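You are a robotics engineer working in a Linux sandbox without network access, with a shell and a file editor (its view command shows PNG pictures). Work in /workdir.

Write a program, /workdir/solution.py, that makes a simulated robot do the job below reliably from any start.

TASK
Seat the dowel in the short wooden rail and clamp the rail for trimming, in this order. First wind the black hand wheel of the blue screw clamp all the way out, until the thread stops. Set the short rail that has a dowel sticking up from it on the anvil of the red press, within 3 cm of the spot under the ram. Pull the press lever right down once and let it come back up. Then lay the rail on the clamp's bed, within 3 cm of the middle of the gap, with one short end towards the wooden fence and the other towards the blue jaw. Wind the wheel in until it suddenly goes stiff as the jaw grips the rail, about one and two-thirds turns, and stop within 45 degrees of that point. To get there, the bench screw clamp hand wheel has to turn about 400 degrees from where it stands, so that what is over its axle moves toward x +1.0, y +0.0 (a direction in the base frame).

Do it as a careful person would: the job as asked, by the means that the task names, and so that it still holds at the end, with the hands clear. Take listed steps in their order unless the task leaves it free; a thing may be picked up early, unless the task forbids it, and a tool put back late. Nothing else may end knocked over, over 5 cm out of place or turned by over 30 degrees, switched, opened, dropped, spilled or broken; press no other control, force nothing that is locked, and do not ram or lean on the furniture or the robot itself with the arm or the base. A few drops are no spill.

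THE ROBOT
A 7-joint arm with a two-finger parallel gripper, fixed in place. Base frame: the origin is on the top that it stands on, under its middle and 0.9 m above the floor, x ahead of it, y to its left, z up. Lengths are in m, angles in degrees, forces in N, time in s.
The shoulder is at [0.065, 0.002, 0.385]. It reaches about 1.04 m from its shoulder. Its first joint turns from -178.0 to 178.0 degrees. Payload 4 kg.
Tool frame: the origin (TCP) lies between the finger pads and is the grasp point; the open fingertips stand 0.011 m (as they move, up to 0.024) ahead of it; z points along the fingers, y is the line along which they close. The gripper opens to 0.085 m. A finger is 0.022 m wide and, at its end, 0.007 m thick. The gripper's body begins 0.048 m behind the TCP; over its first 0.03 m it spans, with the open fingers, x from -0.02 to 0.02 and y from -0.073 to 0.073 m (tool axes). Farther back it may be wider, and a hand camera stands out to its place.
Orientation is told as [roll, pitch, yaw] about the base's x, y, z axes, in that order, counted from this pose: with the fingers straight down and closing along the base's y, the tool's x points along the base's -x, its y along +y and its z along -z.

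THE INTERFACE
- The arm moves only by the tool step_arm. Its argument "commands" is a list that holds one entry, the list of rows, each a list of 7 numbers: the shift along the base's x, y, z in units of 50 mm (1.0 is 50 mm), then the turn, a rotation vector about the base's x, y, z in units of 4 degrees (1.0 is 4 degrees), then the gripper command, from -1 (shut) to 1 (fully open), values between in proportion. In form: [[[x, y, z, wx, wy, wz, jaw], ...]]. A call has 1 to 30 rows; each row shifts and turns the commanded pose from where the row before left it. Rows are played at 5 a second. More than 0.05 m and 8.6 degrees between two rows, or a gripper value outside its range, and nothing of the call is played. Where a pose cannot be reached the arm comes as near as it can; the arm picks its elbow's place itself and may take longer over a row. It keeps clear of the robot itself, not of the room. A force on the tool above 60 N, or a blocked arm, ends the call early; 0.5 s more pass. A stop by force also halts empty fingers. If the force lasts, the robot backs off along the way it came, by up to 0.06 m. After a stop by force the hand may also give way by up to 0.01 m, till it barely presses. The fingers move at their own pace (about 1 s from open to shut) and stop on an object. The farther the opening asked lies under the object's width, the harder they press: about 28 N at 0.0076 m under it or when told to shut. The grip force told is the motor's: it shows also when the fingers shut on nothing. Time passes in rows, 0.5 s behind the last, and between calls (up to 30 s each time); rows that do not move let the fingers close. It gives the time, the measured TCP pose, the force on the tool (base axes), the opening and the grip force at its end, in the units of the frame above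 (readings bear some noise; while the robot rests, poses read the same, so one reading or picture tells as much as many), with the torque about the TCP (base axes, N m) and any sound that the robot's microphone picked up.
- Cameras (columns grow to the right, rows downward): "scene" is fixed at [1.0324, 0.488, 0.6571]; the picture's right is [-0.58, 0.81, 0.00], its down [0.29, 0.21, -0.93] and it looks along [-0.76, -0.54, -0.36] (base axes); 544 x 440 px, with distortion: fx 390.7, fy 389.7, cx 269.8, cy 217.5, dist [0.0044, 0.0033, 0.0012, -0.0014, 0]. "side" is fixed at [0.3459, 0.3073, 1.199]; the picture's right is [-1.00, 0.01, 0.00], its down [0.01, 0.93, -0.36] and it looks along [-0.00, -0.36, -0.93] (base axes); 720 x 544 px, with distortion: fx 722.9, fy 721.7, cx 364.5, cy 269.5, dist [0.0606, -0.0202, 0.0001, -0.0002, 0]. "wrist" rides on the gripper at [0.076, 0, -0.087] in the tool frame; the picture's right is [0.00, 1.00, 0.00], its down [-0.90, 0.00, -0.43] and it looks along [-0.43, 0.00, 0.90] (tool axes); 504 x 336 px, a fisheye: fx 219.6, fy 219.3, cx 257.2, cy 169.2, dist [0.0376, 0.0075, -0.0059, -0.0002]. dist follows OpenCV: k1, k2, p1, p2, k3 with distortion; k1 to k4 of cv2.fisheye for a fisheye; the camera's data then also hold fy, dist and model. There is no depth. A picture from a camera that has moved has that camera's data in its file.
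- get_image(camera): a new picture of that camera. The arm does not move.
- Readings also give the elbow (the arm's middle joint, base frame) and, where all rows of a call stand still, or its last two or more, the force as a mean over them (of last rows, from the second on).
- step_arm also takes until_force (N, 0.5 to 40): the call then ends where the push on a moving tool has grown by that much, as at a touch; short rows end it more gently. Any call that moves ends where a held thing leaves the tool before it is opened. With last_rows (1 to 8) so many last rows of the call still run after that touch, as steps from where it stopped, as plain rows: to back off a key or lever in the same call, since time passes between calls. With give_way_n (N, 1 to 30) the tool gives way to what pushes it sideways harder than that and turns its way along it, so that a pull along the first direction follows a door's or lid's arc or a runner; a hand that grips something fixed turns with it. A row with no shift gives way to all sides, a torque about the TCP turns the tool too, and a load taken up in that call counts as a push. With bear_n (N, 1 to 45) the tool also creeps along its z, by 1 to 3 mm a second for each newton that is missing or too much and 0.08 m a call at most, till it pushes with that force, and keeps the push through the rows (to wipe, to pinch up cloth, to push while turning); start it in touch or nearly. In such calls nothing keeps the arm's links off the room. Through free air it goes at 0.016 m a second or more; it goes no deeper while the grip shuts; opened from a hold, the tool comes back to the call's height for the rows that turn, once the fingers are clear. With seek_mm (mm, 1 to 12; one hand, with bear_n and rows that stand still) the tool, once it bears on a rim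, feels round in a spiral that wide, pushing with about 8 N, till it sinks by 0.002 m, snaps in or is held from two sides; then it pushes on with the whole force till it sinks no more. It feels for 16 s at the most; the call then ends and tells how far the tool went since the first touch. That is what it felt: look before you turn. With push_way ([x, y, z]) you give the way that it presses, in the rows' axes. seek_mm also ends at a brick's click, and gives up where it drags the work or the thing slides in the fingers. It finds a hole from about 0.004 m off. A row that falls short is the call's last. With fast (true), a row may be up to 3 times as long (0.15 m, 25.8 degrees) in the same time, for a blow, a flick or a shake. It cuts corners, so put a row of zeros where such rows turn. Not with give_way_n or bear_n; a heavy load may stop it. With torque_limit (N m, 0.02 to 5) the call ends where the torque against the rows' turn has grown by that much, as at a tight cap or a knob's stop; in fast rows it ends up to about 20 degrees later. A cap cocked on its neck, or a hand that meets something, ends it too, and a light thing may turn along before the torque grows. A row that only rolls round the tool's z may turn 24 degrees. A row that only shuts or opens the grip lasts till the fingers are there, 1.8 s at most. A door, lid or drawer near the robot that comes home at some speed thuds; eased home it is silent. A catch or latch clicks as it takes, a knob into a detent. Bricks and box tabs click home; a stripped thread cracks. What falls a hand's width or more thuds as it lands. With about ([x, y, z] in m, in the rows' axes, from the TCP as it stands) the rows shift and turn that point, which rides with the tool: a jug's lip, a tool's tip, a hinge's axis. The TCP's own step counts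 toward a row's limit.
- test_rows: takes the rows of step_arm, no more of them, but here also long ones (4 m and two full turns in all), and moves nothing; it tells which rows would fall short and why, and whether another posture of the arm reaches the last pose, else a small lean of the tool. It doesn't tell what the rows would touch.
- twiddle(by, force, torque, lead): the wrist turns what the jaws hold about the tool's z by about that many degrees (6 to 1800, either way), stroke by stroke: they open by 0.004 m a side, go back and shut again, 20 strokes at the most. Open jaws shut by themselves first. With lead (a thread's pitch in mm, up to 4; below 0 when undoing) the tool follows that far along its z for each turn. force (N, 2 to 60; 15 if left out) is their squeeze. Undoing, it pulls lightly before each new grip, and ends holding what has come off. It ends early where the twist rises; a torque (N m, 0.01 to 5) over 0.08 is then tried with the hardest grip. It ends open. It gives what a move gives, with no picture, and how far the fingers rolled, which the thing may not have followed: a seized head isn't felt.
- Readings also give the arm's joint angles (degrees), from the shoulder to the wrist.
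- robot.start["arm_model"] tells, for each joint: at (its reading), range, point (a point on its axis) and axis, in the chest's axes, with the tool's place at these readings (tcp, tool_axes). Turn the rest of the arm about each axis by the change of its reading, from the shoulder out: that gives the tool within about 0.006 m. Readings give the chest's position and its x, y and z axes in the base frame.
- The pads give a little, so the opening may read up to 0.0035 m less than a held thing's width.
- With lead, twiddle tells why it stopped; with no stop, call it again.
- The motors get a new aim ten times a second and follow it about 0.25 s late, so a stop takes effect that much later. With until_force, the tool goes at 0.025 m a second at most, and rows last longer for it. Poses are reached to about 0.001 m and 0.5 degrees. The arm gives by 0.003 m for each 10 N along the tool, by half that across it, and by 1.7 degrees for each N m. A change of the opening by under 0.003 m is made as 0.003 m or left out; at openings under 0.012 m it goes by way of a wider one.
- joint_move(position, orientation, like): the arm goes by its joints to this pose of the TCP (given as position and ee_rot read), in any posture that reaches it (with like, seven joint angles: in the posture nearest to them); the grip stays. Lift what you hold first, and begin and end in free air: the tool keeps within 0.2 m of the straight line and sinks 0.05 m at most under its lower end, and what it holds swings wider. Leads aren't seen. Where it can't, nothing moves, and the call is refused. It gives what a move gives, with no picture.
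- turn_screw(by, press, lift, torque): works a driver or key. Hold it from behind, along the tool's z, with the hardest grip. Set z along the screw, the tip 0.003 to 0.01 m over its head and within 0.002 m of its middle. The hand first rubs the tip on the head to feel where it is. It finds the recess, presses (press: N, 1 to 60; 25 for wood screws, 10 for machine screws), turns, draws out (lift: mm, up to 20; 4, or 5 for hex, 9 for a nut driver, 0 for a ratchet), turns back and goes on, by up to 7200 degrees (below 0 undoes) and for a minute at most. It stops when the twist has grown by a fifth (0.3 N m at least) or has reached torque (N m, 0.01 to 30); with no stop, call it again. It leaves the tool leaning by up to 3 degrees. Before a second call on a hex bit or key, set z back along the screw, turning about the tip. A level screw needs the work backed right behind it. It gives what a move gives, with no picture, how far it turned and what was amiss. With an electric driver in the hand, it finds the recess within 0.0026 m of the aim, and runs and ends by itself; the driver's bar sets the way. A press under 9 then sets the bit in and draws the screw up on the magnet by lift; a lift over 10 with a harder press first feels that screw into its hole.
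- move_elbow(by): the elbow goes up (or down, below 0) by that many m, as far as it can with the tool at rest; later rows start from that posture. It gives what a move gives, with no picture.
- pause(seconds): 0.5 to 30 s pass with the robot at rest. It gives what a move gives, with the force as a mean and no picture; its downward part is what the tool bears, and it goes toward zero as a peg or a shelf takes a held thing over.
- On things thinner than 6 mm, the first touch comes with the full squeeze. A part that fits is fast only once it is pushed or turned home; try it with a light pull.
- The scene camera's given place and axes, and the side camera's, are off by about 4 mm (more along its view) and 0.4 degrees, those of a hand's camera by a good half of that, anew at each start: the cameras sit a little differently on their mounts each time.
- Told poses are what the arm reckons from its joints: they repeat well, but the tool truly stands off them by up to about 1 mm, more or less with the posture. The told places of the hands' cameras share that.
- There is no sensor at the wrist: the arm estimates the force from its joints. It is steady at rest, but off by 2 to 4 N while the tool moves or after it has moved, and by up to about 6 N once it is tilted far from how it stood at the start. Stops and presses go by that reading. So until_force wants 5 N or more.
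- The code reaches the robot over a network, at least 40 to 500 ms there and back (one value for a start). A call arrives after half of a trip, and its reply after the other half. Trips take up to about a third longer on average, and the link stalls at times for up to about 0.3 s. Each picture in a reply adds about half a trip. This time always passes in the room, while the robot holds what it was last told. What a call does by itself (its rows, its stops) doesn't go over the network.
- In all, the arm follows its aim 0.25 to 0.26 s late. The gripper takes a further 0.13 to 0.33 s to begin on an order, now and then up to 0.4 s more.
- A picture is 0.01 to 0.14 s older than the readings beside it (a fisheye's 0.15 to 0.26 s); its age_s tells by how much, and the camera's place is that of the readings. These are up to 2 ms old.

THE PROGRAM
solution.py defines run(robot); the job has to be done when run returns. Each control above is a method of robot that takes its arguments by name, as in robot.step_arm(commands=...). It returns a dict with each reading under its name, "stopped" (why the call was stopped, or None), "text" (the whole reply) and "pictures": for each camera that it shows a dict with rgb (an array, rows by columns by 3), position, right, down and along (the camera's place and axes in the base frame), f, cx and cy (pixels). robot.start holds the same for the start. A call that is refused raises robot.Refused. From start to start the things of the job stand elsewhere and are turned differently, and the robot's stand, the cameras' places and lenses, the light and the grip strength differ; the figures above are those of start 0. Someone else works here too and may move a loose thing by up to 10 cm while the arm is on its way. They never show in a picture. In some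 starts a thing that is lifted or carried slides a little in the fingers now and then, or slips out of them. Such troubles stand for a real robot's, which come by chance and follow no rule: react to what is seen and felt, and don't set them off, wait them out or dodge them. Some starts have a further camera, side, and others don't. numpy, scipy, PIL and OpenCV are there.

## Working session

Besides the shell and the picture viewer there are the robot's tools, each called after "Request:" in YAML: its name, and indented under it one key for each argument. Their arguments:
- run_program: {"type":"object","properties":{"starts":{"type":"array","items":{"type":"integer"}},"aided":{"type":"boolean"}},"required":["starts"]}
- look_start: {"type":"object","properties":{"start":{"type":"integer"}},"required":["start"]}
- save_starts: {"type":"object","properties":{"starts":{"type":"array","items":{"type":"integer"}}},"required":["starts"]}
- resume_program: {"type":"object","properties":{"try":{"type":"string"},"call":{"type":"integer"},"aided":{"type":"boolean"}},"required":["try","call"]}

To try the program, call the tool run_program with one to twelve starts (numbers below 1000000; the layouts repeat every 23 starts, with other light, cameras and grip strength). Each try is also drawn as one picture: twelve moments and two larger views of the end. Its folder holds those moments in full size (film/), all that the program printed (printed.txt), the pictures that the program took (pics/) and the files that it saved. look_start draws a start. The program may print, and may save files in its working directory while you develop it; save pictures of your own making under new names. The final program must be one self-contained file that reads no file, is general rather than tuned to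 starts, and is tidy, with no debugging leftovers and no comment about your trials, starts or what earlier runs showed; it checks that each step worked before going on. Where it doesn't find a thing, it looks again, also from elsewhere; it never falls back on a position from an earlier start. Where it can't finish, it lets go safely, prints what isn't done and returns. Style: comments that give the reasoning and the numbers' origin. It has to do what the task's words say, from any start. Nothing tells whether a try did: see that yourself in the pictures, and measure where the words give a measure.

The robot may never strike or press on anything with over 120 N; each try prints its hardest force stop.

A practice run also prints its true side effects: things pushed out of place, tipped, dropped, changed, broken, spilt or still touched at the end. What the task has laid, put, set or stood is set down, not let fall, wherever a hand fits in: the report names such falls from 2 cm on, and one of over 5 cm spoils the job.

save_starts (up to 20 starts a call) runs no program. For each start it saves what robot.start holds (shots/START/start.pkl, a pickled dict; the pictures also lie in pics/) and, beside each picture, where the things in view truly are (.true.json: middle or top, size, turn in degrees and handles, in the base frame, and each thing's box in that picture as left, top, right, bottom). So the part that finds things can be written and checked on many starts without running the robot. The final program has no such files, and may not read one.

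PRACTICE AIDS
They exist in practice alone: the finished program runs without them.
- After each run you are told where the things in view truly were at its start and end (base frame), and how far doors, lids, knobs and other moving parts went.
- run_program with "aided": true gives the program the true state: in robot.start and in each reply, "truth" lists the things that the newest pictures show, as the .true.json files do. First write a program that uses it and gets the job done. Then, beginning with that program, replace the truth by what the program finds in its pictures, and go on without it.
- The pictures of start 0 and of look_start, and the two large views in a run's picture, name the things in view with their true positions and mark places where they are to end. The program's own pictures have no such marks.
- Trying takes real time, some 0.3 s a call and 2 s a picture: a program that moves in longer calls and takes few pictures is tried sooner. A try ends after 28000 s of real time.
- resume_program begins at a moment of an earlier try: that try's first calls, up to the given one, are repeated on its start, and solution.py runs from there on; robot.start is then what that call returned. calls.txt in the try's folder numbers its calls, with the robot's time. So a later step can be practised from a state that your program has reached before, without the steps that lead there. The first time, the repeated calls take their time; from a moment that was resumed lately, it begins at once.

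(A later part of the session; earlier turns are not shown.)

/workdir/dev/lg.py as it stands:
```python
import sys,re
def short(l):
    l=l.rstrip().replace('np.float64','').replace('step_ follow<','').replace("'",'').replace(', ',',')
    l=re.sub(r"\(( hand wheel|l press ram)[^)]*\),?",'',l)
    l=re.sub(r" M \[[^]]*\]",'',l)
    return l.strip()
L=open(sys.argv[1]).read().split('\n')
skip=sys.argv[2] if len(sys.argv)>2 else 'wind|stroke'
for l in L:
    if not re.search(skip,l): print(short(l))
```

```bash
cd /workdir && python3 dev/lg.py runs/011_start1/printed.txt 'stroke|swing_open|grip<wind|lever_state' | grep -E '==|stopped|^The|pic wrist|grip<pick' | sed -e 's/,(press lever.*//; s/,(beech.*//; s/stopped in row/STOP/; s/; the comm.*//; s/\(\.[0-9][0-9][0-9][0-9]\)[0-9]*/\1/g; s/pic wrist \[(arted dowel,//; s/ F \[[^]]*\]//' | cut -c1-130 | sed -n '8,200p' | awk '/^#[0-9]+ \(\[/{printf "%s ",$0; next} {print}' | cut -c1-200
```

```text
#22 ([0.56,0.045,0.015],90.0,0)) == read_wheel 402
#63 ([0.56,0.045,0.015],90.0,0)) == read_wheel 6
The wheel is wound out to its stop.
#66 ([0.56,0.045,0.015],90.0,0)) == see_rail True ([0.5607,0.0457,-0.0],(0.2),(0.0))
#70 ([0.56,0.045,0.015],90.0,0)) == see_rail True ([0.5605,0.0442,-0.0],(0.2),(0.0))
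#71 grip<pick 141.5 [0.56,0.1357,0.1207] [0.1,-29.9,-90.0] 0.0847 0.1 [30,58,0,77,29,64,43]
#74 grip<pick 148.5 [0.5606,0.0808,0.0268] [0.0,-30.0,-89.9] 0.06 27.8 [26,66,2,82,32,51,40]
#78 ([0.599,0.01,0.055],90.0,0)) == sag 0.0011
== DROP press 0.115
#86 ([0.594,0.004,0.03],90.0,16)) == see_rail True ([0.5952,-0.0001,0.0145],(0.3),(16.8))
#89 ([0.594,0.004,0.03],90.0,16)) == see_rail True ([0.5953,-0.0012,0.014],(0.2),(17.3))
#90 grip<pick 172.9 [0.5928,0.0659,0.1336] [0.7,-31.7,-89.9] 0.0852 0.0 [24,56,2,78,32,62,48]
#93 grip<pick 179.7 [0.5945,0.0074,0.0386] [0.6,-31.7,-89.9] 0.06 28.0 [20,65,4,81,36,50,45]
#96 lower<carry 187.4 [0.4894,0.0213,0.0243] [0.2,-15.2,-89.7] 0.06 27.2 [14,55,1,107,36,25,43] STOP 15: the force on the tool cha
#102 ([0.49,0.021,0.015],90.0,0)) == see_rail True ([0.4903,0.0214,-0.0],(0.4),(0.0))
#105 ([0.49,0.021,0.015],90.0,0)) == see_rail True ([0.4906,0.0218,-0.0],(0.6),(0.0))
#106 grip<pick 204.0 [0.4895,0.1116,0.1214] [0.0,-30.2,-90.0] 0.0852 0.1 [31,51,-2,94,33,56,34]
#109 grip<pick 211.8 [0.4898,0.057,0.0275] [0.0,-30.2,-90.0] 0.06 27.6 [28,61,3,98,38,42,30]
#113 ([0.6,0.009,0.055],91.0,0)) == sag 0.0008
== DROP press 0.095
#122 ([0.609,-0.015,0.033],90.0,20)) == see_rail True ([0.6098,-0.0203,0.0183],(1.1),(20.7))
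#126 ([0.609,-0.015,0.033],90.0,20)) == see_rail True ([0.6093,-0.0216,0.0181],(0.5),(21.1))
#127 grip<pick 241.3 [0.6055,0.0528,0.132] [1.8,-35.7,-90.1] 0.0852 0.0 [23,59,0,76,37,65,45]
#130 grip<pick 249.1 [0.6095,-0.0102,0.0428] [1.7,-35.6,-90.1] 0.0605 27.6 [19,67,3,78,41,53,43]
#133 lower<carry 257.6 [0.4907,0.0217,0.0259] [0.1,-15.1,-89.7] 0.06 27.2 [12,56,-2,107,40,27,40] STOP 15: the force on the tool c
#140 ([0.491,0.021,0.015],90.0,0)) == see_rail True ([0.4914,0.0216,-0.0],(0.5),(0.0))
#143 ([0.491,0.021,0.015],90.0,0)) == see_rail True ([0.4916,0.0215,-0.0],(0.6),(0.0))
#144 grip<pick 275.4 [0.4906,0.1114,0.121] [0.0,-29.9,-89.5] 0.0852 0.1 [35,51,5,95,27,54,40]
#147 grip<pick 282.5 [0.4912,0.0567,0.0265] [0.0,-29.9,-89.5] 0.06 27.5 [32,61,9,99,32,39,36]
#151 ([0.6,0.009,0.055],90.0,0)) == sag 0.002
== DROP press 0.078
#159 ([0.609,-0.025,0.036],90.0,23)) == see_rail True ([0.61,-0.0315,0.0206],(0.2),(24.4))
#163 ([0.609,-0.025,0.036],90.0,23)) == see_rail True ([0.6095,-0.0322,0.021],(0.1),(24.0))
#164 grip<pick 312.1 [0.61,0.0489,0.1292] [0.2,-39.2,-89.9] 0.0852 0.0 [24,62,0,71,38,70,46]
#167 grip<pick 319.1 [0.6096,-0.0214,0.0437] [0.2,-39.2,-89.9] 0.06 27.6 [19,68,3,76,42,57,42]
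#170 lower<carry 326.8 [0.4899,0.0215,0.0239] [0.1,-15.3,-89.7] 0.06 27.9 [11,56,-3,107,41,27,39] STOP 15: the force on the tool c
#177 ([0.49,0.022,0.015],90.0,0)) == see_rail True ([0.4907,0.0226,-0.0],(0.5),(0.0))
#180 ([0.49,0.022,0.015],90.0,0)) == see_rail True ([0.4909,0.0223,-0.0],(0.6),(0.0))
#181 grip<pick 345.5 [0.4893,0.1126,0.1212] [0.1,-30.0,-89.3] 0.0852 0.1 [35,51,5,95,28,54,39]
#184 grip<pick 352.6 [0.4898,0.058,0.0266] [0.1,-30.0,-89.3] 0.06 27.5 [32,61,8,99,32,39,36]
#188 ([0.6,0.009,0.054],90.0,0)) == sag 0.0007
#190 lower<carry 366.6 [0.6,-0.0848,0.0565] [0.1,-30.0,-89.4] 0.06 27.8 [12,61,8,86,34,43,55] STOP 5: the force on the tool change
#196 ([0.599,-0.121,0.045],90.0,0)) == see_rail True ([0.5999,-0.1208,0.03],(0.4),(0.0))
The rail lies under the ram.
The dowel is pressed home and the lever is back up.
#221 ([0.599,-0.121,0.045],90.0,0)) == see_rail True ([0.6001,-0.121,0.03],(0.4),(0.0))
#224 ([0.599,-0.121,0.045],90.0,0)) == see_rail True ([0.5997,-0.1209,0.03],(0.5),(0.0))
#225 grip<pick 433.9 [0.5993,-0.031,0.1518] [0.3,-30.2,-89.9] 0.0852 0.0 [14,52,1,84,35,57,55]
#228 grip<pick 441.6 [0.5999,-0.0855,0.0572] [0.3,-29.8,-89.8] 0.06 27.7 [10,61,4,86,39,44,52]
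#231 lower<carry 450.4 [0.4893,0.056,0.0271] [0.4,-29.8,-89.8] 0.06 27.4 [29,61,5,99,36,40,32] STOP 15: the force on the tool chan
#237 ([0.49,0.02,0.015],90.0,0)) == see_rail True ([0.4903,0.0207,-0.0],(0.3),(0.0))
#240 ([0.49,0.02,0.015],90.0,0)) == see_rail True ([0.4901,0.0206,-0.0],(0.3),(0.0))
#241 grip<pick 467.8 [0.4901,0.0482,0.1332] [-0.3,-14.7,-90.0] 0.0852 0.0 [12,42,-6,106,28,41,50]
#244 grip<pick 474.8 [0.4895,0.0201,0.0276] [-0.2,-14.7,-90.0] 0.06 27.3 [13,55,1,107,34,25,46]
#248 ([0.459,-0.158,0.054],90.0,0)) == sag 0.0013
== DROP clamp 0.129
#256 ([0.44,-0.159,0.024],86.0,20)) == see_rail True ([0.4362,-0.1601,0.0072],(-3.8),(19.2))
#259 ([0.44,-0.159,0.024],86.0,20)) == see_rail True ([0.4351,-0.1628,0.0071],(-3.4),(18.9))
#262 ([0.44,-0.159,0.024],86.0,20)) == see_rail True ([0.4349,-0.1622,0.007],(-3.6),(19.6))
#263 grip<pick 505.7 [0.4828,-0.072,0.1306] [-22.2,-30.0,-81.9] 0.0852 0.1 [8,54,-2,90,32,66,62]
#266 grip<pick 512.6 [0.449,-0.1272,0.0421] [-22.3,-30.0,-81.9] 0.06 27.1 [4,62,2,97,37,51,57]
#275 ([0.49,0.025,0.015],90.0,0)) == see_rail True ([0.4903,0.026,-0.0],(0.1),(0.0))
#278 ([0.49,0.025,0.015],90.0,0)) == see_rail True ([0.4901,0.0259,-0.0],(0.1),(0.0))
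#279 grip<pick 536.3 [0.49,0.055,0.1317] [-0.4,-14.8,-89.8] 0.0852 0.1 [12,43,-8,105,30,42,48]
#282 grip<pick 543.0 [0.4901,0.0263,0.0259] [-0.3,-14.8,-89.8] 0.06 27.4 [13,55,-1,106,36,26,43]
#286 ([0.459,-0.158,0.054],90.0,0)) == sag 0.0018
== DROP clamp 0.1169
#294 ([0.44,-0.161,0.025],96.0,21)) == see_rail True ([0.435,-0.1627,0.0084],(6.5),(20.8))
#297 ([0.44,-0.161,0.025],96.0,21)) == see_rail True ([0.4344,-0.1649,0.0084],(6.6),(21.1))
#298 grip<pick 569.4 [0.4718,-0.0663,0.1317] [-23.5,-28.4,-71.5] 0.0852 0.1 [9,52,-4,96,37,62,64]
#301 grip<pick 576.2 [0.4446,-0.1259,0.044] [-23.7,-28.5,-71.6] 0.0605 27.9 [5,60,0,102,44,47,58]
#311 ([0.49,0.022,0.015],90.0,0)) == see_rail True ([0.4901,0.0226,-0.0],(-0.1),(0.0))
#314 ([0.49,0.022,0.015],90.0,0)) == see_rail True ([0.4901,0.0223,-0.0],(-0.1),(0.0))
#315 grip<pick 601.8 [0.49,0.0511,0.1326] [0.3,-15.1,-90.0] 0.0852 0.1 [17,42,0,106,24,39,54]
#318 grip<pick 608.7 [0.49,0.0229,0.0267] [0.3,-15.0,-90.0] 0.06 27.6 [17,55,5,107,28,23,50]
#322 ([0.459,-0.158,0.055],90.0,0)) == sag 0.0016
== DROP clamp 0.1060
#330 ([0.429,-0.153,0.026],90.0,24)) == see_rail True ([0.4243,-0.1544,0.0092],(0.0),(22.6))
#333 ([0.429,-0.153,0.026],90.0,24)) == see_rail True ([0.423,-0.1567,0.0095],(-0.0),(23.7))
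#336 ([0.429,-0.153,0.026],90.0,24)) == see_rail True ([0.4227,-0.157,0.0093],(-0.0),(24.3))
#337 grip<pick 640.2 [0.4761,-0.0646,0.1303] [-27.1,-27.8,-76.5] 0.0852 0.1 [10,55,1,89,28,68,69]
#340 grip<pick 647.0 [0.4384,-0.1216,0.0439] [-27.2,-27.9,-76.5] 0.06 27.7 [7,62,4,96,33,52,65]
#349 ([0.489,0.025,0.015],90.0,0)) == see_rail True ([0.4899,0.0256,-0.0],(0.5),(0.0))
#352 ([0.489,0.025,0.015],90.0,0)) == see_rail True ([0.4899,0.0256,-0.0],(0.5),(0.0))
#353 grip<pick 671.3 [0.4893,0.0541,0.132] [-0.2,-14.8,-89.8] 0.0852 0.1 [16,42,-1,106,24,39,54]
#356 grip<pick 678.3 [0.4898,0.0257,0.0263] [-0.2,-14.8,-89.4] 0.06 27.8 [16,55,4,107,29,24,50]
#360 ([0.459,-0.158,0.055],91.0,0)) == sag 0.0012
#362 lower<carry 694.6 [0.3092,-0.1571,0.0444] [-0.2,-14.9,-89.5] 0.06 27.9 [7,56,34,142,39,-20,66] STOP 9: the force on the tool 
#369 ([0.309,-0.158,0.033],90.0,0)) == see_rail True ([0.3099,-0.1571,0.018],(0.6),(0.0))
The rail lies in the clamps gap.
#373 ([0.309,-0.158,0.033],90.0,0)) == read_wheel 6
#424 ([0.309,-0.165,0.033],90.0,0)) == read_wheel 600
#428 ([0.309,-0.165,0.033],90.0,0)) == see_rail True ([0.3095,-0.1632,0.018],(0.1),(0.0))
The rail is clamped; the wheel went stiff after 600 degrees.
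```

```bash
cd /workdir/dev && ls && wc -l src/* && cat build.sh && cat src/d_job.py
```

```text
base.py
build.sh
cam.py
col.py
dims.pkl
drop.py
fitdim.py
ik.py
kin.py
lay.py
lg.py
lib.py
m_scene0.png
m_scene1.png
m_side0.png
m_side1.png
m_wrist0.png
m_wrist1.png
mock.py
mont.py
patch.py
runs.py
src
src_009
t1.py
t10.py
t11.py
t2.py
t3.py
t4.py
t5.py
t6.py
t7.py
t8.py
t9.py
tq.py
tr.py
z.png
zoom.py
  220 src/a_geo.py
  316 src/b_vis.py
  130 src/c_arm.py
  463 src/d_job.py
 1129 total
cd /workdir/dev; cat src/*.py > ../solution.py; [ "$1" = clean ] || cat ${1:-patch.py} >> ../solution.py; python3 -m py_compile ../solution.py; wc -l ../solution.py
# ------------------------------------------------------------------------------------------ job

WHEEL_AT_START = 400                            # as the task tells; only a first guess
WHEEL_TIGHT = (OPEN_GAP - RAIL_LENGTH) / LEAD   # about 600, the task's one and two-thirds turns
STROKE = -4.0, 68.0     # how far the hand may swing over the wheel: clear of the mast on one side
#                         and of the bench on the other, and two of the rim's ten flats apart
STIFF = 1.2             # N m; on a free wheel the reading strays by up to 0.8 from its median
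LEVER_MEETS, LEVER_STOPS = 50.5, 79.5   # measured: where the ram meets the dowel, and has it home
CARRY_HEIGHT = 0.04     # of the rail's underside: 0.01 m over the anvil, and no great fall
NARROW = 0.074          # an opening for tight places, with 7 mm to each side of the rail

# Grips in the rail's frame. At 0.026 m the fingertips stay 4 mm over what the rail lies on.
# Under the ram the hand fits only leaning far out and near the rail's end; in the clamp the
# camera clears the nut only with the hand more upright and in the rail's middle.
PRESS_GRIP = hand(0, 0.035, 0.026, 30)
CLAMP_GRIP = hand(0, 0, 0.026, 15)
# For a rail in a tight or far place: other leans, a shallow grip, a slight roll.
OTHER_GRIPS = [shift(0, y, z) @ turn("y", roll) @ hand(0, 0, 0, lean)
               for z, roll in ((0.026, 0), (0.038, 0), (0.03, 11), (0.03, -11))
               for y, lean in ((0, 15), (0.035, 30), (0, 0), (0.03, 15), (0, -15), (-0.03, 0))]


class Job:
    def __init__(self, robot):
        self.arm = Arm(robot)
        self.mount = np.eye(4)
        self.clamp = self.press = self.rail = None
        self.wheel, self.dowel = WHEEL_AT_START, DOWEL_STARTED
        self.grip = None  # the tool's pose in the rail's frame while the rail is held

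    # ---- getting about

    def fixtures(self):
        return (clamp_parts(self.clamp, self.wheel)
                + (press_parts(self.press) if self.press is not None else []))

    def route(self, start, goal, opening=OPEN, load=()):
        """The shortest clear way between two tool poses, or None. Detours lead out to the open
        strip in front of the fixtures and, with an empty hand, up over them."""
        def detours(pose, other):
            x, y, z = (inv(self.clamp) @ pose)[:3, 3]
            out = shift(*max(0, 0.27 - y) * self.clamp[:3, 1]) @ pose
            if load:
                return [[], [out]]
            up = shift(z=max(0, other[2, 3] - z, 0.18 - z))
            return [[], [out], [up @ pose], [up @ out], [out, up @ out]]

        obstacles = self.fixtures() + STAND
        if not load and self.rail is not None:
            obstacles += rail_parts(self.rail, self.dowel)
        ends = min(room([pose], opening, obstacles, load) for pose in (start, goal))
        if room([goal], opening, obstacles, load) < 0.002:
            return None
        ways = [[start, *first, *last[::-1], goal]
                for first, last in product(detours(start, goal), detours(goal, start))]
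        ways.sort(key=lambda way: sum(apart(a, b)[0] + 0.01 for a, b in zip(way, way[1:])))
        for way in ways:
            if room(way, opening, obstacles, load) > min(0.012, ends - 0.002):
                return way[1:]
        return None

    def travel(self, goal):
        """Take the empty hand to a pose; tell whether it is there."""
        for _ in range(2):
            self.arm.aim = self.arm.tool
            way = self.route(self.arm.aim, goal, self.arm.opening)
            if way is None:
                return False
            for pose in way:
                if self.arm.follow([pose]):
                    raise Unfinished("the arm met something on its way")
                self.arm.raise_elbow()
            distance, angle = apart(self.arm.tool, goal)
            if distance < 0.003 and angle < 2:
                return True
        return False

    def move_in(self, pose):
        """Come in along the fingers, feeling for the last 0.06 m; tell whether that was clear."""
        return not self.arm.follow([pose @ shift(z=-0.06)], speed=0.1) and self.arm.feel([pose])

    def draw_back(self, distance=0.08):
        """Leave along the fingers, the way that the hand comes in."""
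        self.arm.follow([self.arm.aim @ shift(z=-distance)], speed=0.1)

    # ---- looking

    def look(self):
        return View(self.arm.picture(), self.arm.tool, self.arm.width, self.mount)

    def find_clamp(self, views):
        self.clamp = find_fixture_in(views, lambda f: clamp_parts(f, self.wheel), "blue", [0.05])
        return self.clamp is not None

    def find_press(self, views):
        self.press = find_fixture_in(views, press_parts, "red", [0.025, 0.12, 0.23])
        return self.press is not None

    def survey(self):
        """Find the clamp and the press from high up, then fit both and the camera's mount to
        close pictures. The mount's error shows because one of them is taken turned by 90."""
        arm, start = self.arm, self.arm.tool
        views = [View(arm.reading["pictures"]["wrist"], start, arm.width, self.mount)]
        # Until the bench's place is known, the hand only looks about from where it is.
        glances = [start @ turn(axis, a) for axis, a in product("xy", (-25, 25))]
        while not self.find_clamp(views):
            if not glances:
                raise Unfinished("the clamp is not to be seen")
            arm.follow([glances.pop()])
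            views.append(self.look())
        arm.grip(OPEN)
        # At 0.56 m a joint move, which may sink by 0.05 m, passes over the lever's knob.
        for x, y in ((0.14, 0.27), (0.05, 0.38), (0.2, 0.12), (0.03, 0.2)):
            if arm.swing_to(self.clamp @ hand(x, y, 0.56)):
                views.append(self.look())
                if self.find_press(views):
                    break
        else:
            raise Unfinished("the press is not to be seen")
        close = [self.look() for pose in (self.press @ hand(0, 0.22, 0.24, 35),
                                          self.clamp @ hand(0.15, 0.22, 0.24, 15),
                                          self.clamp @ flat(0.1, 0.22, -90) @ hand(0, 0, 0.2, 5),
                                          self.clamp @ hand(0.03, 0.28, 0.16, 20))
                 if self.travel(pose)]

        def build(values):
            return clamp_parts(flat(*values[:3]), values[3]) + press_parts(flat(*values[4:7]))

        guess = [*self.clamp[:2, 3], heading(self.clamp), self.wheel,
                 *self.press[:2, 3], heading(self.press), *np.zeros(6)]
        spread = [0.02, 0.02, 5, 300, 0.02, 0.02, 5] + [0.003] * 3 + [0.3] * 3
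        values = fit(views + close, build, guess, spread, [], (8, 6, 4, 3, 2, 2), calibrate=True)
        if len(close) < 3 or support(close, build(values), [])[0] < 0.5:
            raise Unfinished("the clamp and the press could not be measured")
        self.clamp, self.wheel, self.press = flat(*values[:3]), values[3], flat(*values[4:7])
        self.mount = mount_error(values[7:])
        for view in close[:2]:
            if self.rail is None:
                self.see_rail(view, apply(self.clamp, (0.26, 0.2, 0)), 0.33)

    def see_rail(self, view, centre, half):
        rail = find_rail_in(view, centre, half, self.rail, self.dowel, self.fixtures())
        if rail is not None:
            self.rail = rail
        return rail is not None

    def find_rail(self):
        """Look for the rail where it was last, and then over the whole bench."""
        lookouts = [self.clamp @ hand(0.15, 0.22, 0.24, 15), self.press @ hand(0, 0.2, 0.2, 35),
                    self.press @ hand(0.13, 0.17, 0.22, 10), self.clamp @ hand(0.03, 0.2, 0.2, 20),
                    self.clamp @ hand(0.14, 0.05, 0.25, 15), self.clamp @ hand(0.2, 0.3, 0.4, 10)]
        if self.rail is not None:
            x, y = (inv(self.clamp) @ self.rail)[:2, 3]
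            lookouts = [self.clamp @ hand(x, y + out, z, lean) for out, z, lean
                        in ((0.02, 0.15, 15), (0.1, 0.14, 30), (0.05, 0.2, 0))] + lookouts
        for pose in lookouts:
            if self.travel(pose) and self.see_rail(self.look(), apply(pose, (0, 0, 0.12)), 0.25):
                return
        raise Unfinished("the rail is not to be seen")

    # ---- the hand wheel

    def on_rim(self, swing, wheel):
        """The grip across the rim, swung about the axle. The bench leaves no room to come along
        the axle, so the hand comes from above, leaning out by 15 to clear the bench's edge."""
        return (wheel_frame(self.clamp, wheel) @ turn("y", swing) @ hand(0, 0.004, 0, 15)
                @ shift(z=-0.005))

    def read_wheel(self):
        """Correct the counted angle by where the crank peg is seen."""
        self.wheel = wheel_angle(self.look(), wheel_frame(self.clamp, self.wheel), self.wheel)

    def stroke(self, swing, way, end, torques):
        """Turn the wheel with the hand swinging from one angle to the end of its range; `way` is
        1 for in and -1 for out. Near the expected end, or after any resistance, it goes by 4 at a
        time and reads the torque at rest. That is compared with the free wheel's `torques`, which
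        it adds to. Gives the swing reached and whether the wheel went stiff."""
        arm, last, axle, wary = self.arm, STROKE[way < 0], self.clamp[:3, 1], False
        arm.grip(0)
        if abs(arm.width - WHEEL_WIDTH) > 0.008:
            raise Unfinished("the fingers did not close on the wheel")
        while way * (swing - last) > 0.5:
            torques.append(way * axle @ arm.reading["moment"])
            far = 0 if wary else way * (end - self.wheel) - 20
            by = min(max(far, 4), way * (swing - last))
            arc = [self.on_rim(swing - way * a, self.wheel + way * a)
                   for a in np.linspace(0, by, 1 + int(np.ceil(by / 6)))[1:]]
            if arm.follow(arc, torque_limit=STIFF):
                rotation = difference(self.on_rim(swing, self.wheel), arm.tool)[1]
                by, wary = -way * axle @ rotation, True
            swing, self.wheel = swing - way * by, self.wheel + way * by
            if way * axle @ arm.reading["moment"] > np.median(torques) + STIFF:
                return swing, True
        return swing, False

    def swing_open(self, start, end):
        swings = np.linspace(start, end, 2 + int(abs(end - start) / 8))[1:]
        if self.arm.follow([self.on_rim(swing, self.wheel) for swing in swings], rate=42):
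            raise Unfinished("the open hand caught at the wheel")

    def wind(self, end):
        """Wind the wheel stroke by stroke until it goes stiff; tell whether that was at `end`."""
        arm, middle, way = self.arm, np.mean(STROKE), 1 if end > 0 else -1
        if not self.travel(self.on_rim(middle, self.wheel) @ shift(z=-0.1)):
            raise Unfinished("the wheel is out of reach")
        self.read_wheel()
        torques = []
        for _ in range(4):
            if not self.move_in(self.on_rim(middle, self.wheel)):
                raise Unfinished("something is in the way at the wheel")
            before, swing, stiff = self.wheel, middle, False
            while not stiff and way * (self.wheel - end) < 60:
                # Each stroke begins where the pads meet two flats, which come every 36.
                first = STROKE[way > 0] - way * 14
                first += wrap(-self.wheel - first, 36)
                self.swing_open(swing, first)
                swing, stiff = self.stroke(first, way, end, torques)
                arm.grip(OPEN)
            self.swing_open(swing, middle)
            self.draw_back(0.1)
            arm.raise_elbow()
            counted = self.wheel
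            self.read_wheel()
            # A weak grip slips round a stiff wheel, which then falls behind the count. The peg is
            # read to about 4; a wheel that seems stiff well before the end is tried once more.
            stiff = stiff or way * (counted - self.wheel) > 30
            short = way * (end - self.wheel)
            if stiff and (short < 10 or abs(self.wheel - before) < 10) or short < -45:
                return abs(short) < 45
        return False

    def wind_out(self):
        if not self.wind(0):
            raise Unfinished("the wheel did not come to its outer stop")
        print("The wheel is wound out to its stop.")

    # ---- the rail

    def choose_grip(self, wanted):
        """The first grip that has room, from either end: the pose of the rail as seen from that
        end, the grip and the opening. The ways there and away with the rail are checked too."""
        obstacles = self.fixtures() + STAND
        for least, grips in ((0.004, [wanted]), (0.004, OTHER_GRIPS), (0.001, OTHER_GRIPS)):
            for grip, opening, half_turn in product(grips, (OPEN, NARROW), (0, 180)):
                rail = self.rail @ turn("z", half_turn)
                tool = rail @ grip
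                lifted = shift(z=max(0.005, CARRY_HEIGHT - rail[2, 3])) @ tool
                way = [tool @ shift(z=-0.11), tool, lifted]
                faces_wall = tool[:3, 0] @ self.clamp[:3, 1] < -0.35
                if (not faces_wall and room([tool], opening, obstacles) > least
                        and room(way, opening, obstacles) > least
                        and self.route(self.arm.aim, way[0])
                        and self.way_for_rail(lifted, grip, self.stopover(), [np.eye(4)])):
                    return rail, grip, opening
        raise Unfinished("the rail lies where the hand cannot take it")

    def still_there(self, rail):
        """Look again from nearby; tell whether the rail is within 2.5 mm and 3 of where it was."""
        if not self.see_rail(self.look(), rail[:3, 3], 0.15):
            return False
        distance, angle = apart(rail, self.rail)
        return distance < 0.0025 and abs(wrap(angle, 180)) < 3

    def holding(self):
        return self.grip is not None and abs(self.arm.width - RAIL_WIDTH) < 0.005

    def pick(self, wanted):
        """Take the rail, by the wanted grip if that has room. Tells whether it is in the hand,
        which it is not if it has been moved from where it was seen."""
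        arm = self.arm
        for _ in range(4):
            rail, grip, opening = self.choose_grip(wanted)
            if not self.travel(rail @ grip @ shift(z=-0.11)):
                raise Unfinished("there is no clear way to the rail")
            if self.still_there(rail):
                break
        else:
            return False
        arm.grip(opening)
        if self.move_in(rail @ grip):
            arm.grip(0)
            self.grip = grip
        if not self.holding():
            self.let_go()
        return self.holding()

    def way_for_rail(self, start, grip, place, approaches):
        """Tool poses that bring the held rail over a place, or None. The last stretch begins at
        one of the `approaches`, which are shifts in the place's frame."""
        load = rail_parts(inv(grip), self.dowel)
        over = shift(z=CARRY_HEIGHT - place[2, 3]) @ place
        for approach in approaches:
            way = self.route(start, over @ approach @ grip, RAIL_WIDTH, load)
            if way and room([way[-1], over @ grip], RAIL_WIDTH, self.fixtures(), load) > 0.002:
                return way + [over @ grip]
        return None

    def stopover(self):
        """A place on the open bench, in front of the space between the clamp and the press."""
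        return self.clamp @ shift(0.63 * (inv(self.clamp) @ self.press)[0, 3], 0.24)

    def underside(self):
        return (self.arm.aim @ inv(self.grip))[2, 3]

    def carry(self, place, approaches):
        """Bring the held rail low over the bench to a place and set it down; tell whether it got
        there. The last stretch is felt along, and gone back if the rail touches something."""
        arm = self.arm
        arm.follow([shift(z=max(0.0, CARRY_HEIGHT - self.underside())) @ arm.aim], speed=0.06)
        way = self.holding() and self.way_for_rail(arm.aim, self.grip, place, approaches)
        if not way or arm.follow(way[:-1], speed=0.1, rate=25) or not self.holding():
            return False
        if place[2, 3] > 0:
            # A rail that has slid by over 6 mm may not clear the fixture's edge.
            if sag_in(self.look(), arm.aim @ inv(self.grip), self.dowel, self.fixtures()) > 0.006:
                return False
            if not arm.feel(way[-1:]) or not self.holding():
                if self.holding():
                    arm.follow(way[-2:-1], speed=0.05)
                return False
        self.lower(place[2, 3])
        return True

    def lower(self, floor):
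        """Go down until the rail bears on what is under it, 4 mm past the floor at most. A touch
        that comes early may be the force reading's drift, so it is tried again more firmly."""
        for force in (8, 14):
            down = shift(z=floor - 0.004 - self.underside()) @ self.arm.aim
            self.arm.follow([down], speed=0.015, until_force=force)
            if not self.holding() or self.underside() < floor + 0.003:
                break

    def let_go(self):
        arm = self.arm
        if self.grip is not None:
            self.rail = arm.tool @ inv(self.grip)
        self.grip = None
        arm.grip(OPEN if room([arm.aim], OPEN, self.fixtures()) > 0 else NARROW)
        self.draw_back(0.11)
        arm.grip(OPEN)

    def lies_at(self, place, tolerance):
        """Look for the rail; tell whether it lies at a place, and along it to within 4."""
        self.find_rail()
        off = inv(place) @ self.rail
        return (abs(off[:3, 3]) < tolerance).all() and abs(wrap(heading(off), 180)) < 4

    def bring_rail(self, place, wanted, approaches, tolerance):
        """Get the rail to a place, in as many goes as it takes. If it cannot be taken by the grip
        that the place needs, or does not get in, it is first put down on the open bench."""
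        for _ in range(12):
            if self.lies_at(place, tolerance):
                return
            if self.pick(wanted):
                down = self.grip is wanted and self.carry(place, approaches)
                down = down or self.holding() and self.carry(self.stopover(), [np.eye(4)])
                if not down and self.holding():
                    self.lower(0.0)
                self.let_go()
        raise Unfinished("the rail could not be put in its place")

    # ---- the press

    def on_knob(self, angle):
        """The grip on the knob. The fingers close along the knob's way and turn with the lever,
        so that a pad pushes it squarely; by friction alone it slips at about 20 N."""
        return (lever_frame(self.press, angle) @ shift(z=LEVER_LENGTH) @ turn("y", -30)
                @ turn("z", -90) @ hand(0, 0, 0))

    def lever_state(self):
        """The lever's angle by where the hand is, and how hard the knob pushes back."""
        _, y, z = (inv(lever_frame(self.press, 0)) @ self.arm.tool)[:3, 3]
        angle = np.degrees(np.arctan2(y, z))
        return angle, -self.arm.force @ lever_frame(self.press, angle)[:3, 1]

    def lead_lever(self, start, end):
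        """Go along the knob's arc; tell whether the knob is still in the fingers."""
        angles = np.linspace(start, end, 1 + max(1, int(np.ceil(abs(end - start) / 4))))[1:]
        self.arm.follow([self.on_knob(angle) for angle in angles], speed=0.1)
        return abs(self.arm.width - KNOB_WIDTH) < 0.004

    def pull_lever(self, wary):
        """Pull the lever until it stops on the seated dowel, and lead it back up. Tells whether
        it did stop there. If `wary`, the pull is broken off where the ram should meet the dowel
        and does not, since the rail may have been moved while the hand was away."""
        arm = self.arm
        if not self.travel(self.on_knob(0) @ shift(z=-0.08)):
            raise Unfinished("the lever is out of reach")
        if not self.move_in(self.on_knob(0)):
            raise Unfinished("something is in the way at the lever")
        arm.grip(0)
        aim = LEVER_MEETS - 6
        held, seated = self.lead_lever(0, aim), False
        angle, idle = self.lever_state()
        while held and not seated:
            by = 6 if angle < LEVER_STOPS - 9 else 2
            held, aim, before = self.lead_lever(aim, aim + by), aim + by, angle
            angle, force = self.lever_state()
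            # The hand gives by 1 degree for each 7 N, so at the stop it falls behind its aim.
            seated = held and angle - before < 0.4 * by and abs(angle - LEVER_STOPS) < 3
            missed = wary and LEVER_MEETS + 4 < angle < LEVER_MEETS + 12 and force < idle + 5
            if missed or angle > LEVER_STOPS + 3 or aim > angle + 9:
                break
        if held:
            self.lead_lever(aim, 1)
        arm.grip(OPEN)
        self.draw_back()
        return seated

    # ---- the steps

    def seat_dowel(self):
        """The ram is 0.025 m square, so the whole dowel is under it within 5 mm of its middle."""
        for attempt in range(3):
            self.bring_rail(self.press @ shift(z=ANVIL_TOP), PRESS_GRIP, [shift(y=0.13)],
                            (0.005, 0.005, 0.004))
            print("The rail lies under the ram.")
            if self.pull_lever(wary=attempt == 0):
                self.dowel = DOWEL_SEATED
                print("The dowel is pressed home and the lever is back up.")
                return
        raise Unfinished("the lever did not come down on the dowel")

    def clamp_rail(self):
        """The rail goes 8 mm off the screw's line, away from the robot: the clamp stands so near
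        that the elbow is almost at its limit there."""
        place = self.clamp @ shift(0.008, OPEN_GAP / 2, BED_TOP)
        for attempt in range(2):
            if attempt:
                self.wind_out()
            self.bring_rail(place, CLAMP_GRIP, [shift(x=0.15), shift(x=-0.15)],
                            (0.01, 0.008, 0.004))
            print("The rail lies in the clamp's gap.")
            stiff = self.wind(WHEEL_TIGHT)
            if self.lies_at(place, (0.02, 0.012, 0.005)) and stiff:
                print(f"The rail is clamped; the wheel went stiff after {self.wheel:.0f} degrees.")
                return
        raise Unfinished("the jaw did not grip the rail")

    def give_up(self):
        """Set down what is held, open the hand and take it out of the way."""
        if self.holding():
            self.lower(0.0)
            self.let_go()
        else:
            self.arm.grip(OPEN)
            self.draw_back()


def run(robot):
    job = Job(robot)
    tasks = [("find the clamp and the press", job.survey),
             ("wind the wheel out", job.wind_out),
             ("seat the dowel in the press", job.seat_dowel),
             ("clamp the rail", job.clamp_rail)]
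    for index, (_, task) in enumerate(tasks):
        try:
            task()
        except (Unfinished, robot.Refused) as reason:
            print(f"Stopped: {reason}. Not done:", "; ".join(name for name, _ in tasks[index:]))
            job.give_up()
            return
    print("Done.")
```

```bash
cd /workdir/dev && cat src/a_geo.py && cat src/c_arm.py
```

```text
"""Seat the dowel in the short rail with the press, then clamp the rail for trimming.

The wrist camera finds the clamp, the press and the rail by fitting block models of them to the
edges in its pictures. The same models tell which grips and paths are clear. Lengths are in m,
angles in degrees, forces in N. A pose is a 4 x 4 matrix in the base frame unless said otherwise.
"""
from collections import namedtuple
from itertools import product

import cv2
import numpy as np
from numpy.linalg import inv, norm
from scipy.spatial.transform import Rotation


class Unfinished(Exception):
    """A step of the job cannot be done."""


# ---------------------------------------------------------------------------------------- poses

def shift(x=0.0, y=0.0, z=0.0):
    pose = np.eye(4)
    pose[:3, 3] = x, y, z
    return pose


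def spin(vector):
    """The turn by a rotation vector."""
    pose = np.eye(4)
    pose[:3, :3] = cv2.Rodrigues(np.radians(np.asarray(vector, float)))[0]
    return pose


def turn(axis, angle):
    return spin(angle * np.eye(3)["xyz".index(axis)])


def flat(x, y, yaw, z=0.0):
    return shift(x, y, z) @ turn("z", yaw)


def apply(pose, points):
    return np.asarray(points) @ pose[:3, :3].T + pose[:3, 3]


def heading(pose):
    return np.degrees(np.arctan2(pose[1, 0], pose[0, 0]))


def wrap(angle, period=360.0):
    return (angle + period / 2) % period - period / 2


def difference(start, end):
    """The shift and the rotation vector, in base axes, that lead from one pose to another."""
    rotation = Rotation.from_matrix(end[:3, :3] @ start[:3, :3].T)
    return end[:3, 3] - start[:3, 3], rotation.as_rotvec(degrees=True)


def apart(start, end):
    """The distance and the angle between two poses."""
    return tuple(norm(part) for part in difference(start, end))


def steps(poses, length, angle):
    """Poses along the straight lines through the given ones, no farther apart than asked."""
    path = []
    for start, end in zip(poses, poses[1:]):
        move, rotation = difference(start, end)
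        count = max(1, int(np.ceil(max(norm(move) / length, norm(rotation) / angle) - 1e-6)))
        for share in np.arange(1, count + 1) / count:
            pose = spin(share * rotation) @ start
            pose[:3, 3] = start[:3, 3] + share * move
            path.append(pose)
    return path


def hand(x, y, z, lean=0.0):
    """The tool at a point of some frame: fingers down and closing along x, camera on the +y side,
    and the wrist leaning over towards +y."""
    fingers_down = np.array([[0.0, 1, 0, 0], [1, 0, 0, 0], [0, 0, -1, 0], [0, 0, 0, 1]])
    return shift(x, y, z) @ turn("x", -lean) @ fingers_down


# --------------------------------------------------------------------------------------- models
# Sizes were measured by triangulation in wrist pictures and are good to about 1 mm.

# A block with rounded edges. Its colour names the contrast by which its edges are looked for.
Part = namedtuple("Part", "pose half bevel colour")

RAIL_WIDTH, RAIL_LENGTH, RAIL_HEIGHT = 0.06, 0.11, 0.03
DOWEL_RADIUS, DOWEL_STARTED, DOWEL_SEATED = 0.005, 0.022, 0.006  # heights over the rail
BED_TOP, ANVIL_TOP = 0.018, 0.03
AXLE_HEIGHT = 0.042
OPEN_GAP = 0.1233           # from the fence to the jaw with the wheel right out
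LEAD = 0.008 / 360          # the jaw's travel for each degree of the wheel
JAW_TO_WHEEL = 0.2436       # from the jaw's face to the middle of the wheel's rim
WHEEL_WIDTH = 0.071         # across the flats of its ten-sided rim
LEVER_LENGTH = 0.233        # from the pivot to the middle of the knob
LEVER_REST = 7.0            # it leans back by this much at rest
KNOB_WIDTH = 0.032


def block(frame, xs, ys, zs, colour=None, bevel=0.0):
    """A block between these limits; a single number is a half width about zero."""
    low, high = np.array([s if np.ndim(s) else (-s, s) for s in (xs, ys, zs)]).T
    return Part(frame @ shift(*(low + high) / 2), (high - low) / 2, bevel, colour)


def bolt_tabs(frame, side, ys):
    """The steel angles that hold a fixture down: a foot with a bolt, and an upright."""
    return [block(frame @ shift(sign * (side + out), y), half, 0.011, (0, top))
            for sign, y in product((-1, 1), ys)
            for out, half, top in ((0.011, 0.011, 0.01), (0.002, 0.002, 0.022))]


def gap_at(wheel):
    return OPEN_GAP - LEAD * wheel


def wheel_frame(clamp, wheel):
    """The middle of the hand wheel, wound in by so many degrees from its outer stop."""
    return clamp @ shift(0, gap_at(wheel) + JAW_TO_WHEEL, AXLE_HEIGHT)


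def clamp_parts(clamp, wheel):
    """The clamp's frame lies on the bench under the fence's face, with y along the screw."""
    jaw, hub = clamp @ shift(y=gap_at(wheel)), wheel_frame(clamp, wheel)
    return [block(jaw, 0.05, (0, 0.012), (0.02, 0.056), "blue", 0.002),
            block(clamp, 0.025, (0.19, 0.22), (0.01, 0.066), "blue", 0.003),         # nut
            block(clamp, 0.11, (-0.03, 0.23), (0, BED_TOP), "wood"),
            block(clamp, 0.11, (-0.03, 0), (BED_TOP, 0.06), "wood"),                 # fence
            block(hub, 0.007, (0.012 - JAW_TO_WHEEL, 0), 0.007, "steel", 0.007),     # screw
            block(hub, 0.037, 0.008, 0.037),                                         # rim
            block(hub, 0.034, (0, 0.052), 0.034),                                    # peg's sweep
            *bolt_tabs(clamp, 0.11, (-0.005, 0.205))]


def lever_frame(press, angle):
    """The lever's pivot, with z along the lever when it is pulled down by this angle."""
    return press @ shift(-0.05, -0.03, 0.23) @ turn("x", LEVER_REST - angle)


def press_parts(press):
    """The press's frame lies on the bench under the ram, with y towards its open front."""
    lever = lever_frame(press, 0)
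    return [block(press, 0.07, (-0.16, 0.07), (0, ANVIL_TOP), "red", 0.005),
            block(press, 0.03, (-0.16, -0.085), (0.02, 0.27), "red", 0.006),         # column
            block(press, 0.035, (-0.085, 0.025), (0.19, 0.27), "red", 0.006),        # head
            block(press, 0.0125, 0.0125, (0.11, 0.33)),                              # ram
            block(lever, 0.015, 0.016, 0.016),                                       # hub
            block(lever, 0.0075, 0.0075, (0, LEVER_LENGTH), None, 0.0075),
            block(lever @ shift(z=LEVER_LENGTH), KNOB_WIDTH / 2, KNOB_WIDTH / 2, 0.018),
            *bolt_tabs(press, 0.07, (-0.135, 0.045))]


def rail_parts(rail, dowel):
    """The rail's frame lies in the middle of its underside, with y along its length."""
    return [block(rail, RAIL_WIDTH / 2, RAIL_LENGTH / 2, (0, RAIL_HEIGHT), "wood"),
            block(rail @ shift(z=RAIL_HEIGHT), DOWEL_RADIUS, DOWEL_RADIUS, (0, dowel))]


def finger_parts(opening):
    """The gripper's front in the tool frame, after the sizes given for it. The fingers swing on
    links of 0.057 m, which takes their tips from 0.011 m ahead to 0.024 m as they shut."""
    face = opening / 2
    tip = np.sqrt(0.057 ** 2 - (face - 0.005) ** 2) - 0.032
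    parts = [block(np.eye(4), 0.02, 0.03, (-0.078, -0.062))]
    for side in (np.eye(4), turn("z", 180)):
        parts += [block(side, 0.011, (face, face + 0.008), (tip - 0.036, tip)),
                  block(side, 0.016, (face - 0.002, face + 0.024), (-0.048, tip - 0.036)),
                  block(side, 0.02, (0.6 * face, 0.073), (-0.078, -0.048))]
    return parts


# Behind the fingers: the gripper's housing, the camera, and the module over the camera.
HAND_BODY = [block(np.eye(4), (-0.056, 0.04), 0.04, (-0.14, -0.078)),
             block(np.eye(4), (0.04, 0.105), 0.022, (-0.13, -0.075)),
             block(np.eye(4), (-0.045, 0.085), 0.046, (-0.19, -0.14))]

# What the arm stands on: its plate, its own column and the mast beside it.
STAND = [block(np.eye(4), (-0.1, 0.12), (-0.127, 0.22), (0, 0.095)),
         block(shift(0.06), 0.05, 0.05, (0, 0.3), None, 0.05),
         block(shift(-0.062, 0.177), 0.03, 0.03, (0, 1.2), None, 0.03)]


def skin(parts, spacing):
    """Points all over the surfaces of these parts."""
    points = []
    for part in parts:
        ticks = [np.linspace(-h, h, 1 + int(np.ceil(2 * h / spacing))) for h in part.half]
        grid = np.stack(np.meshgrid(*ticks), -1).reshape(-1, 3)
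        points.append(apply(part.pose, grid[np.isclose(abs(grid), part.half).any(1)]))
    return np.vstack(points)


def distances(points, parts):
    """How far each point is from the nearest of these parts; below zero inside one."""
    nearest = np.full(len(points), np.inf)
    for part in parts:
        beyond = abs(apply(inv(part.pose), points)) - part.half + part.bevel
        signed = norm(np.maximum(beyond, 0), axis=1) + np.minimum(beyond.max(1), 0)
        nearest = np.minimum(nearest, signed - part.bevel)
    return nearest


def hidden(points, eye, parts):
    """Which points have one of these parts between them and the eye."""
    result = np.zeros(len(points), bool)
    for part in parts:
        into = inv(part.pose)
        start = apply(into, points)
        ray = apply(into, eye) - start + 1e-12
        limits = np.stack([(-part.half - start) / ray, (part.half - start) / ray])
        enter, leave = limits.min(0).max(1), limits.max(0).min(1)
        result |= (enter < leave) & (leave > 0.01) & (enter < 1)
    return result


# ------------------------------------------------------------------------------------------ arm

# Link lengths from the arm's model; the small sideways offsets of its joints are left out.
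SHOULDER = np.array([0.06, 0.0, 0.3847])
UPPER_ARM, FOREARM, WRIST_TO_TCP = 0.4208, 0.3144, 0.3095
LINK_RADIUS = 0.048
OPEN = 0.085
LEVEL_TOOL = np.diag([-1.0, 1, -1])  # the tool's axes where roll, pitch and yaw read zero

# The joints' ranges less a margin. The sixth is also kept off zero, where the wrist is singular.
JOINT_RANGES = np.array([(-170, 170), (-120, 120), (-1, 1), (12, 144), (-165, 165), (5, 112),
                         (-165, 165)])


def posture(tool):
    """The joint angles for a tool pose with the elbow straight up, where it is clear of the room,
    and points along the forearm and wrist. None if that is out of range."""
    wrist = apply(tool, (0, 0, -WRIST_TO_TCP))
    line = wrist - SHOULDER
    span = norm(line)
    bend = (span ** 2 - UPPER_ARM ** 2 - FOREARM ** 2) / (2 * UPPER_ARM * FOREARM)
    if abs(bend) > 1:
        return None
    lift = (span ** 2 + UPPER_ARM ** 2 - FOREARM ** 2) / (2 * UPPER_ARM * span)
    swing, tilt, bend = np.degrees([np.arctan2(line[1], line[0]),
                                    np.arccos(line[2] / span) - np.arccos(lift), np.arccos(bend)])
    forearm = turn("z", swing) @ turn("y", tilt + bend)
    rest = inv(forearm) @ tool
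    joints = np.array([swing, tilt, 0, bend, *np.degrees([-np.arctan2(rest[1, 2], rest[0, 2]),
                                                          np.arccos(np.clip(rest[2, 2], -1, 1)),
                                                          np.arctan2(rest[2, 1], rest[2, 0])])])
    if (joints < JOINT_RANGES[:, 0]).any() or (joints > JOINT_RANGES[:, 1]).any():
        return None
    links = np.vstack([np.linspace(wrist - FOREARM * forearm[:3, 2], wrist, 12),
                       np.linspace(wrist, apply(tool, (0, 0, -0.16)), 6)])
    return joints, links


def room(poses, opening, obstacles, load=()):
    """The least distance from the obstacles that the arm, the hand and its load (parts in the
    tool frame) keep on the straight lines through these poses. Below zero where it cannot go."""
    path = poses[:1] + steps(poses, 0.015, 6)
    postures = [posture(tool) for tool in path]
    if any(p is None for p in postures):
        return -1.0
    front, body = skin([*finger_parts(opening), *load], 0.014), skin(HAND_BODY, 0.02)
    # The housing and the links are known less well than the fingers, so they get 4 mm more.
    groups = ((np.vstack([apply(tool, front) for tool in path]), 0.0),
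              (np.vstack([apply(tool, body) for tool in path]), 0.004),
              (np.vstack([links for _, links in postures]), LINK_RADIUS + 0.004))
    return min(min(distances(points, obstacles).min(), points[:, 2].min()) - girth
               for points, girth in groups)


class Arm:
    """The robot's controls in terms of poses. Rows count from the commanded pose, so that is
    kept track of as `aim`."""

    def __init__(self, robot):
        self.robot, self.reading = robot, robot.start
        self.aim, self.opening = self.tool, OPEN

    @property
    def tool(self):
        pose = shift(*self.reading["position"])
        rotation = Rotation.from_euler("xyz", self.reading["ee_rot"], degrees=True)
        pose[:3, :3] = rotation.as_matrix() @ LEVEL_TOOL
        return pose

    @property
    def width(self):
        return self.reading["grip_width"]

    @property
    def force(self):
        return np.array(self.reading["force"])

    def follow(self, poses, speed=0.15, rate=35.0, **guards):
        """Go through the poses at so many m and degrees a second; tell why if it ends early."""
        path = steps([self.aim, *poses], speed / 5, rate / 5)
        for first in range(0, len(path), 30):
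            part, rows = [self.aim, *path[first:first + 30]], []
            for start, end in zip(part, part[1:]):
                move, rotation = difference(start, end)
                rows.append(np.r_[move / 0.05, rotation / 4, 2 * self.opening / OPEN - 1].tolist())
            self.reading = self.robot.step_arm(commands=[rows], **guards)
            if self.reading["stopped"]:
                self.aim = self.tool
                return self.reading["stopped"]
            self.aim = part[-1]
        return None

    def feel(self, poses):
        """Go slowly through the poses; tell whether it got there without touching anything.
        The force reading wanders by up to 6 N, so 12 N is taken for a touch."""
        stopped = self.follow(poses, speed=0.025, rate=15, until_force=12)
        return not stopped or apart(self.tool, poses[-1])[0] < 0.002

    def grip(self, opening):
        """Set the fingers and wait for them; a second row makes up for one that was cut short."""
        self.opening = opening
        if self.follow([self.aim]):
            self.follow([self.aim])

    def swing_to(self, pose):
        """Go by the joints to a pose, in the posture with the elbow up."""
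        reached = posture(pose)
        if reached is None:
            return False
        angles = Rotation.from_matrix(pose[:3, :3] @ LEVEL_TOOL).as_euler("xyz", degrees=True)
        try:
            self.reading = self.robot.joint_move(position=pose[:3, 3].tolist(),
                                                 orientation=angles.tolist(),
                                                 like=reached[0].tolist())
        except self.robot.Refused:
            return False
        self.aim = self.tool if self.reading["stopped"] else pose
        return not self.reading["stopped"]

    def raise_elbow(self):
        """Left to itself the elbow drifts sideways, towards the wall or into a joint's limit."""
        if abs(self.reading["joint angles"][2]) > 8:
            self.swing_to(self.aim)

    def picture(self):
        """A wrist picture at rest: the picture is up to 0.26 s old and the arm 0.25 s late."""
        self.reading = self.robot.pause(seconds=0.5)
        return self.robot.get_image(camera="wrist")["pictures"]["wrist"]
```

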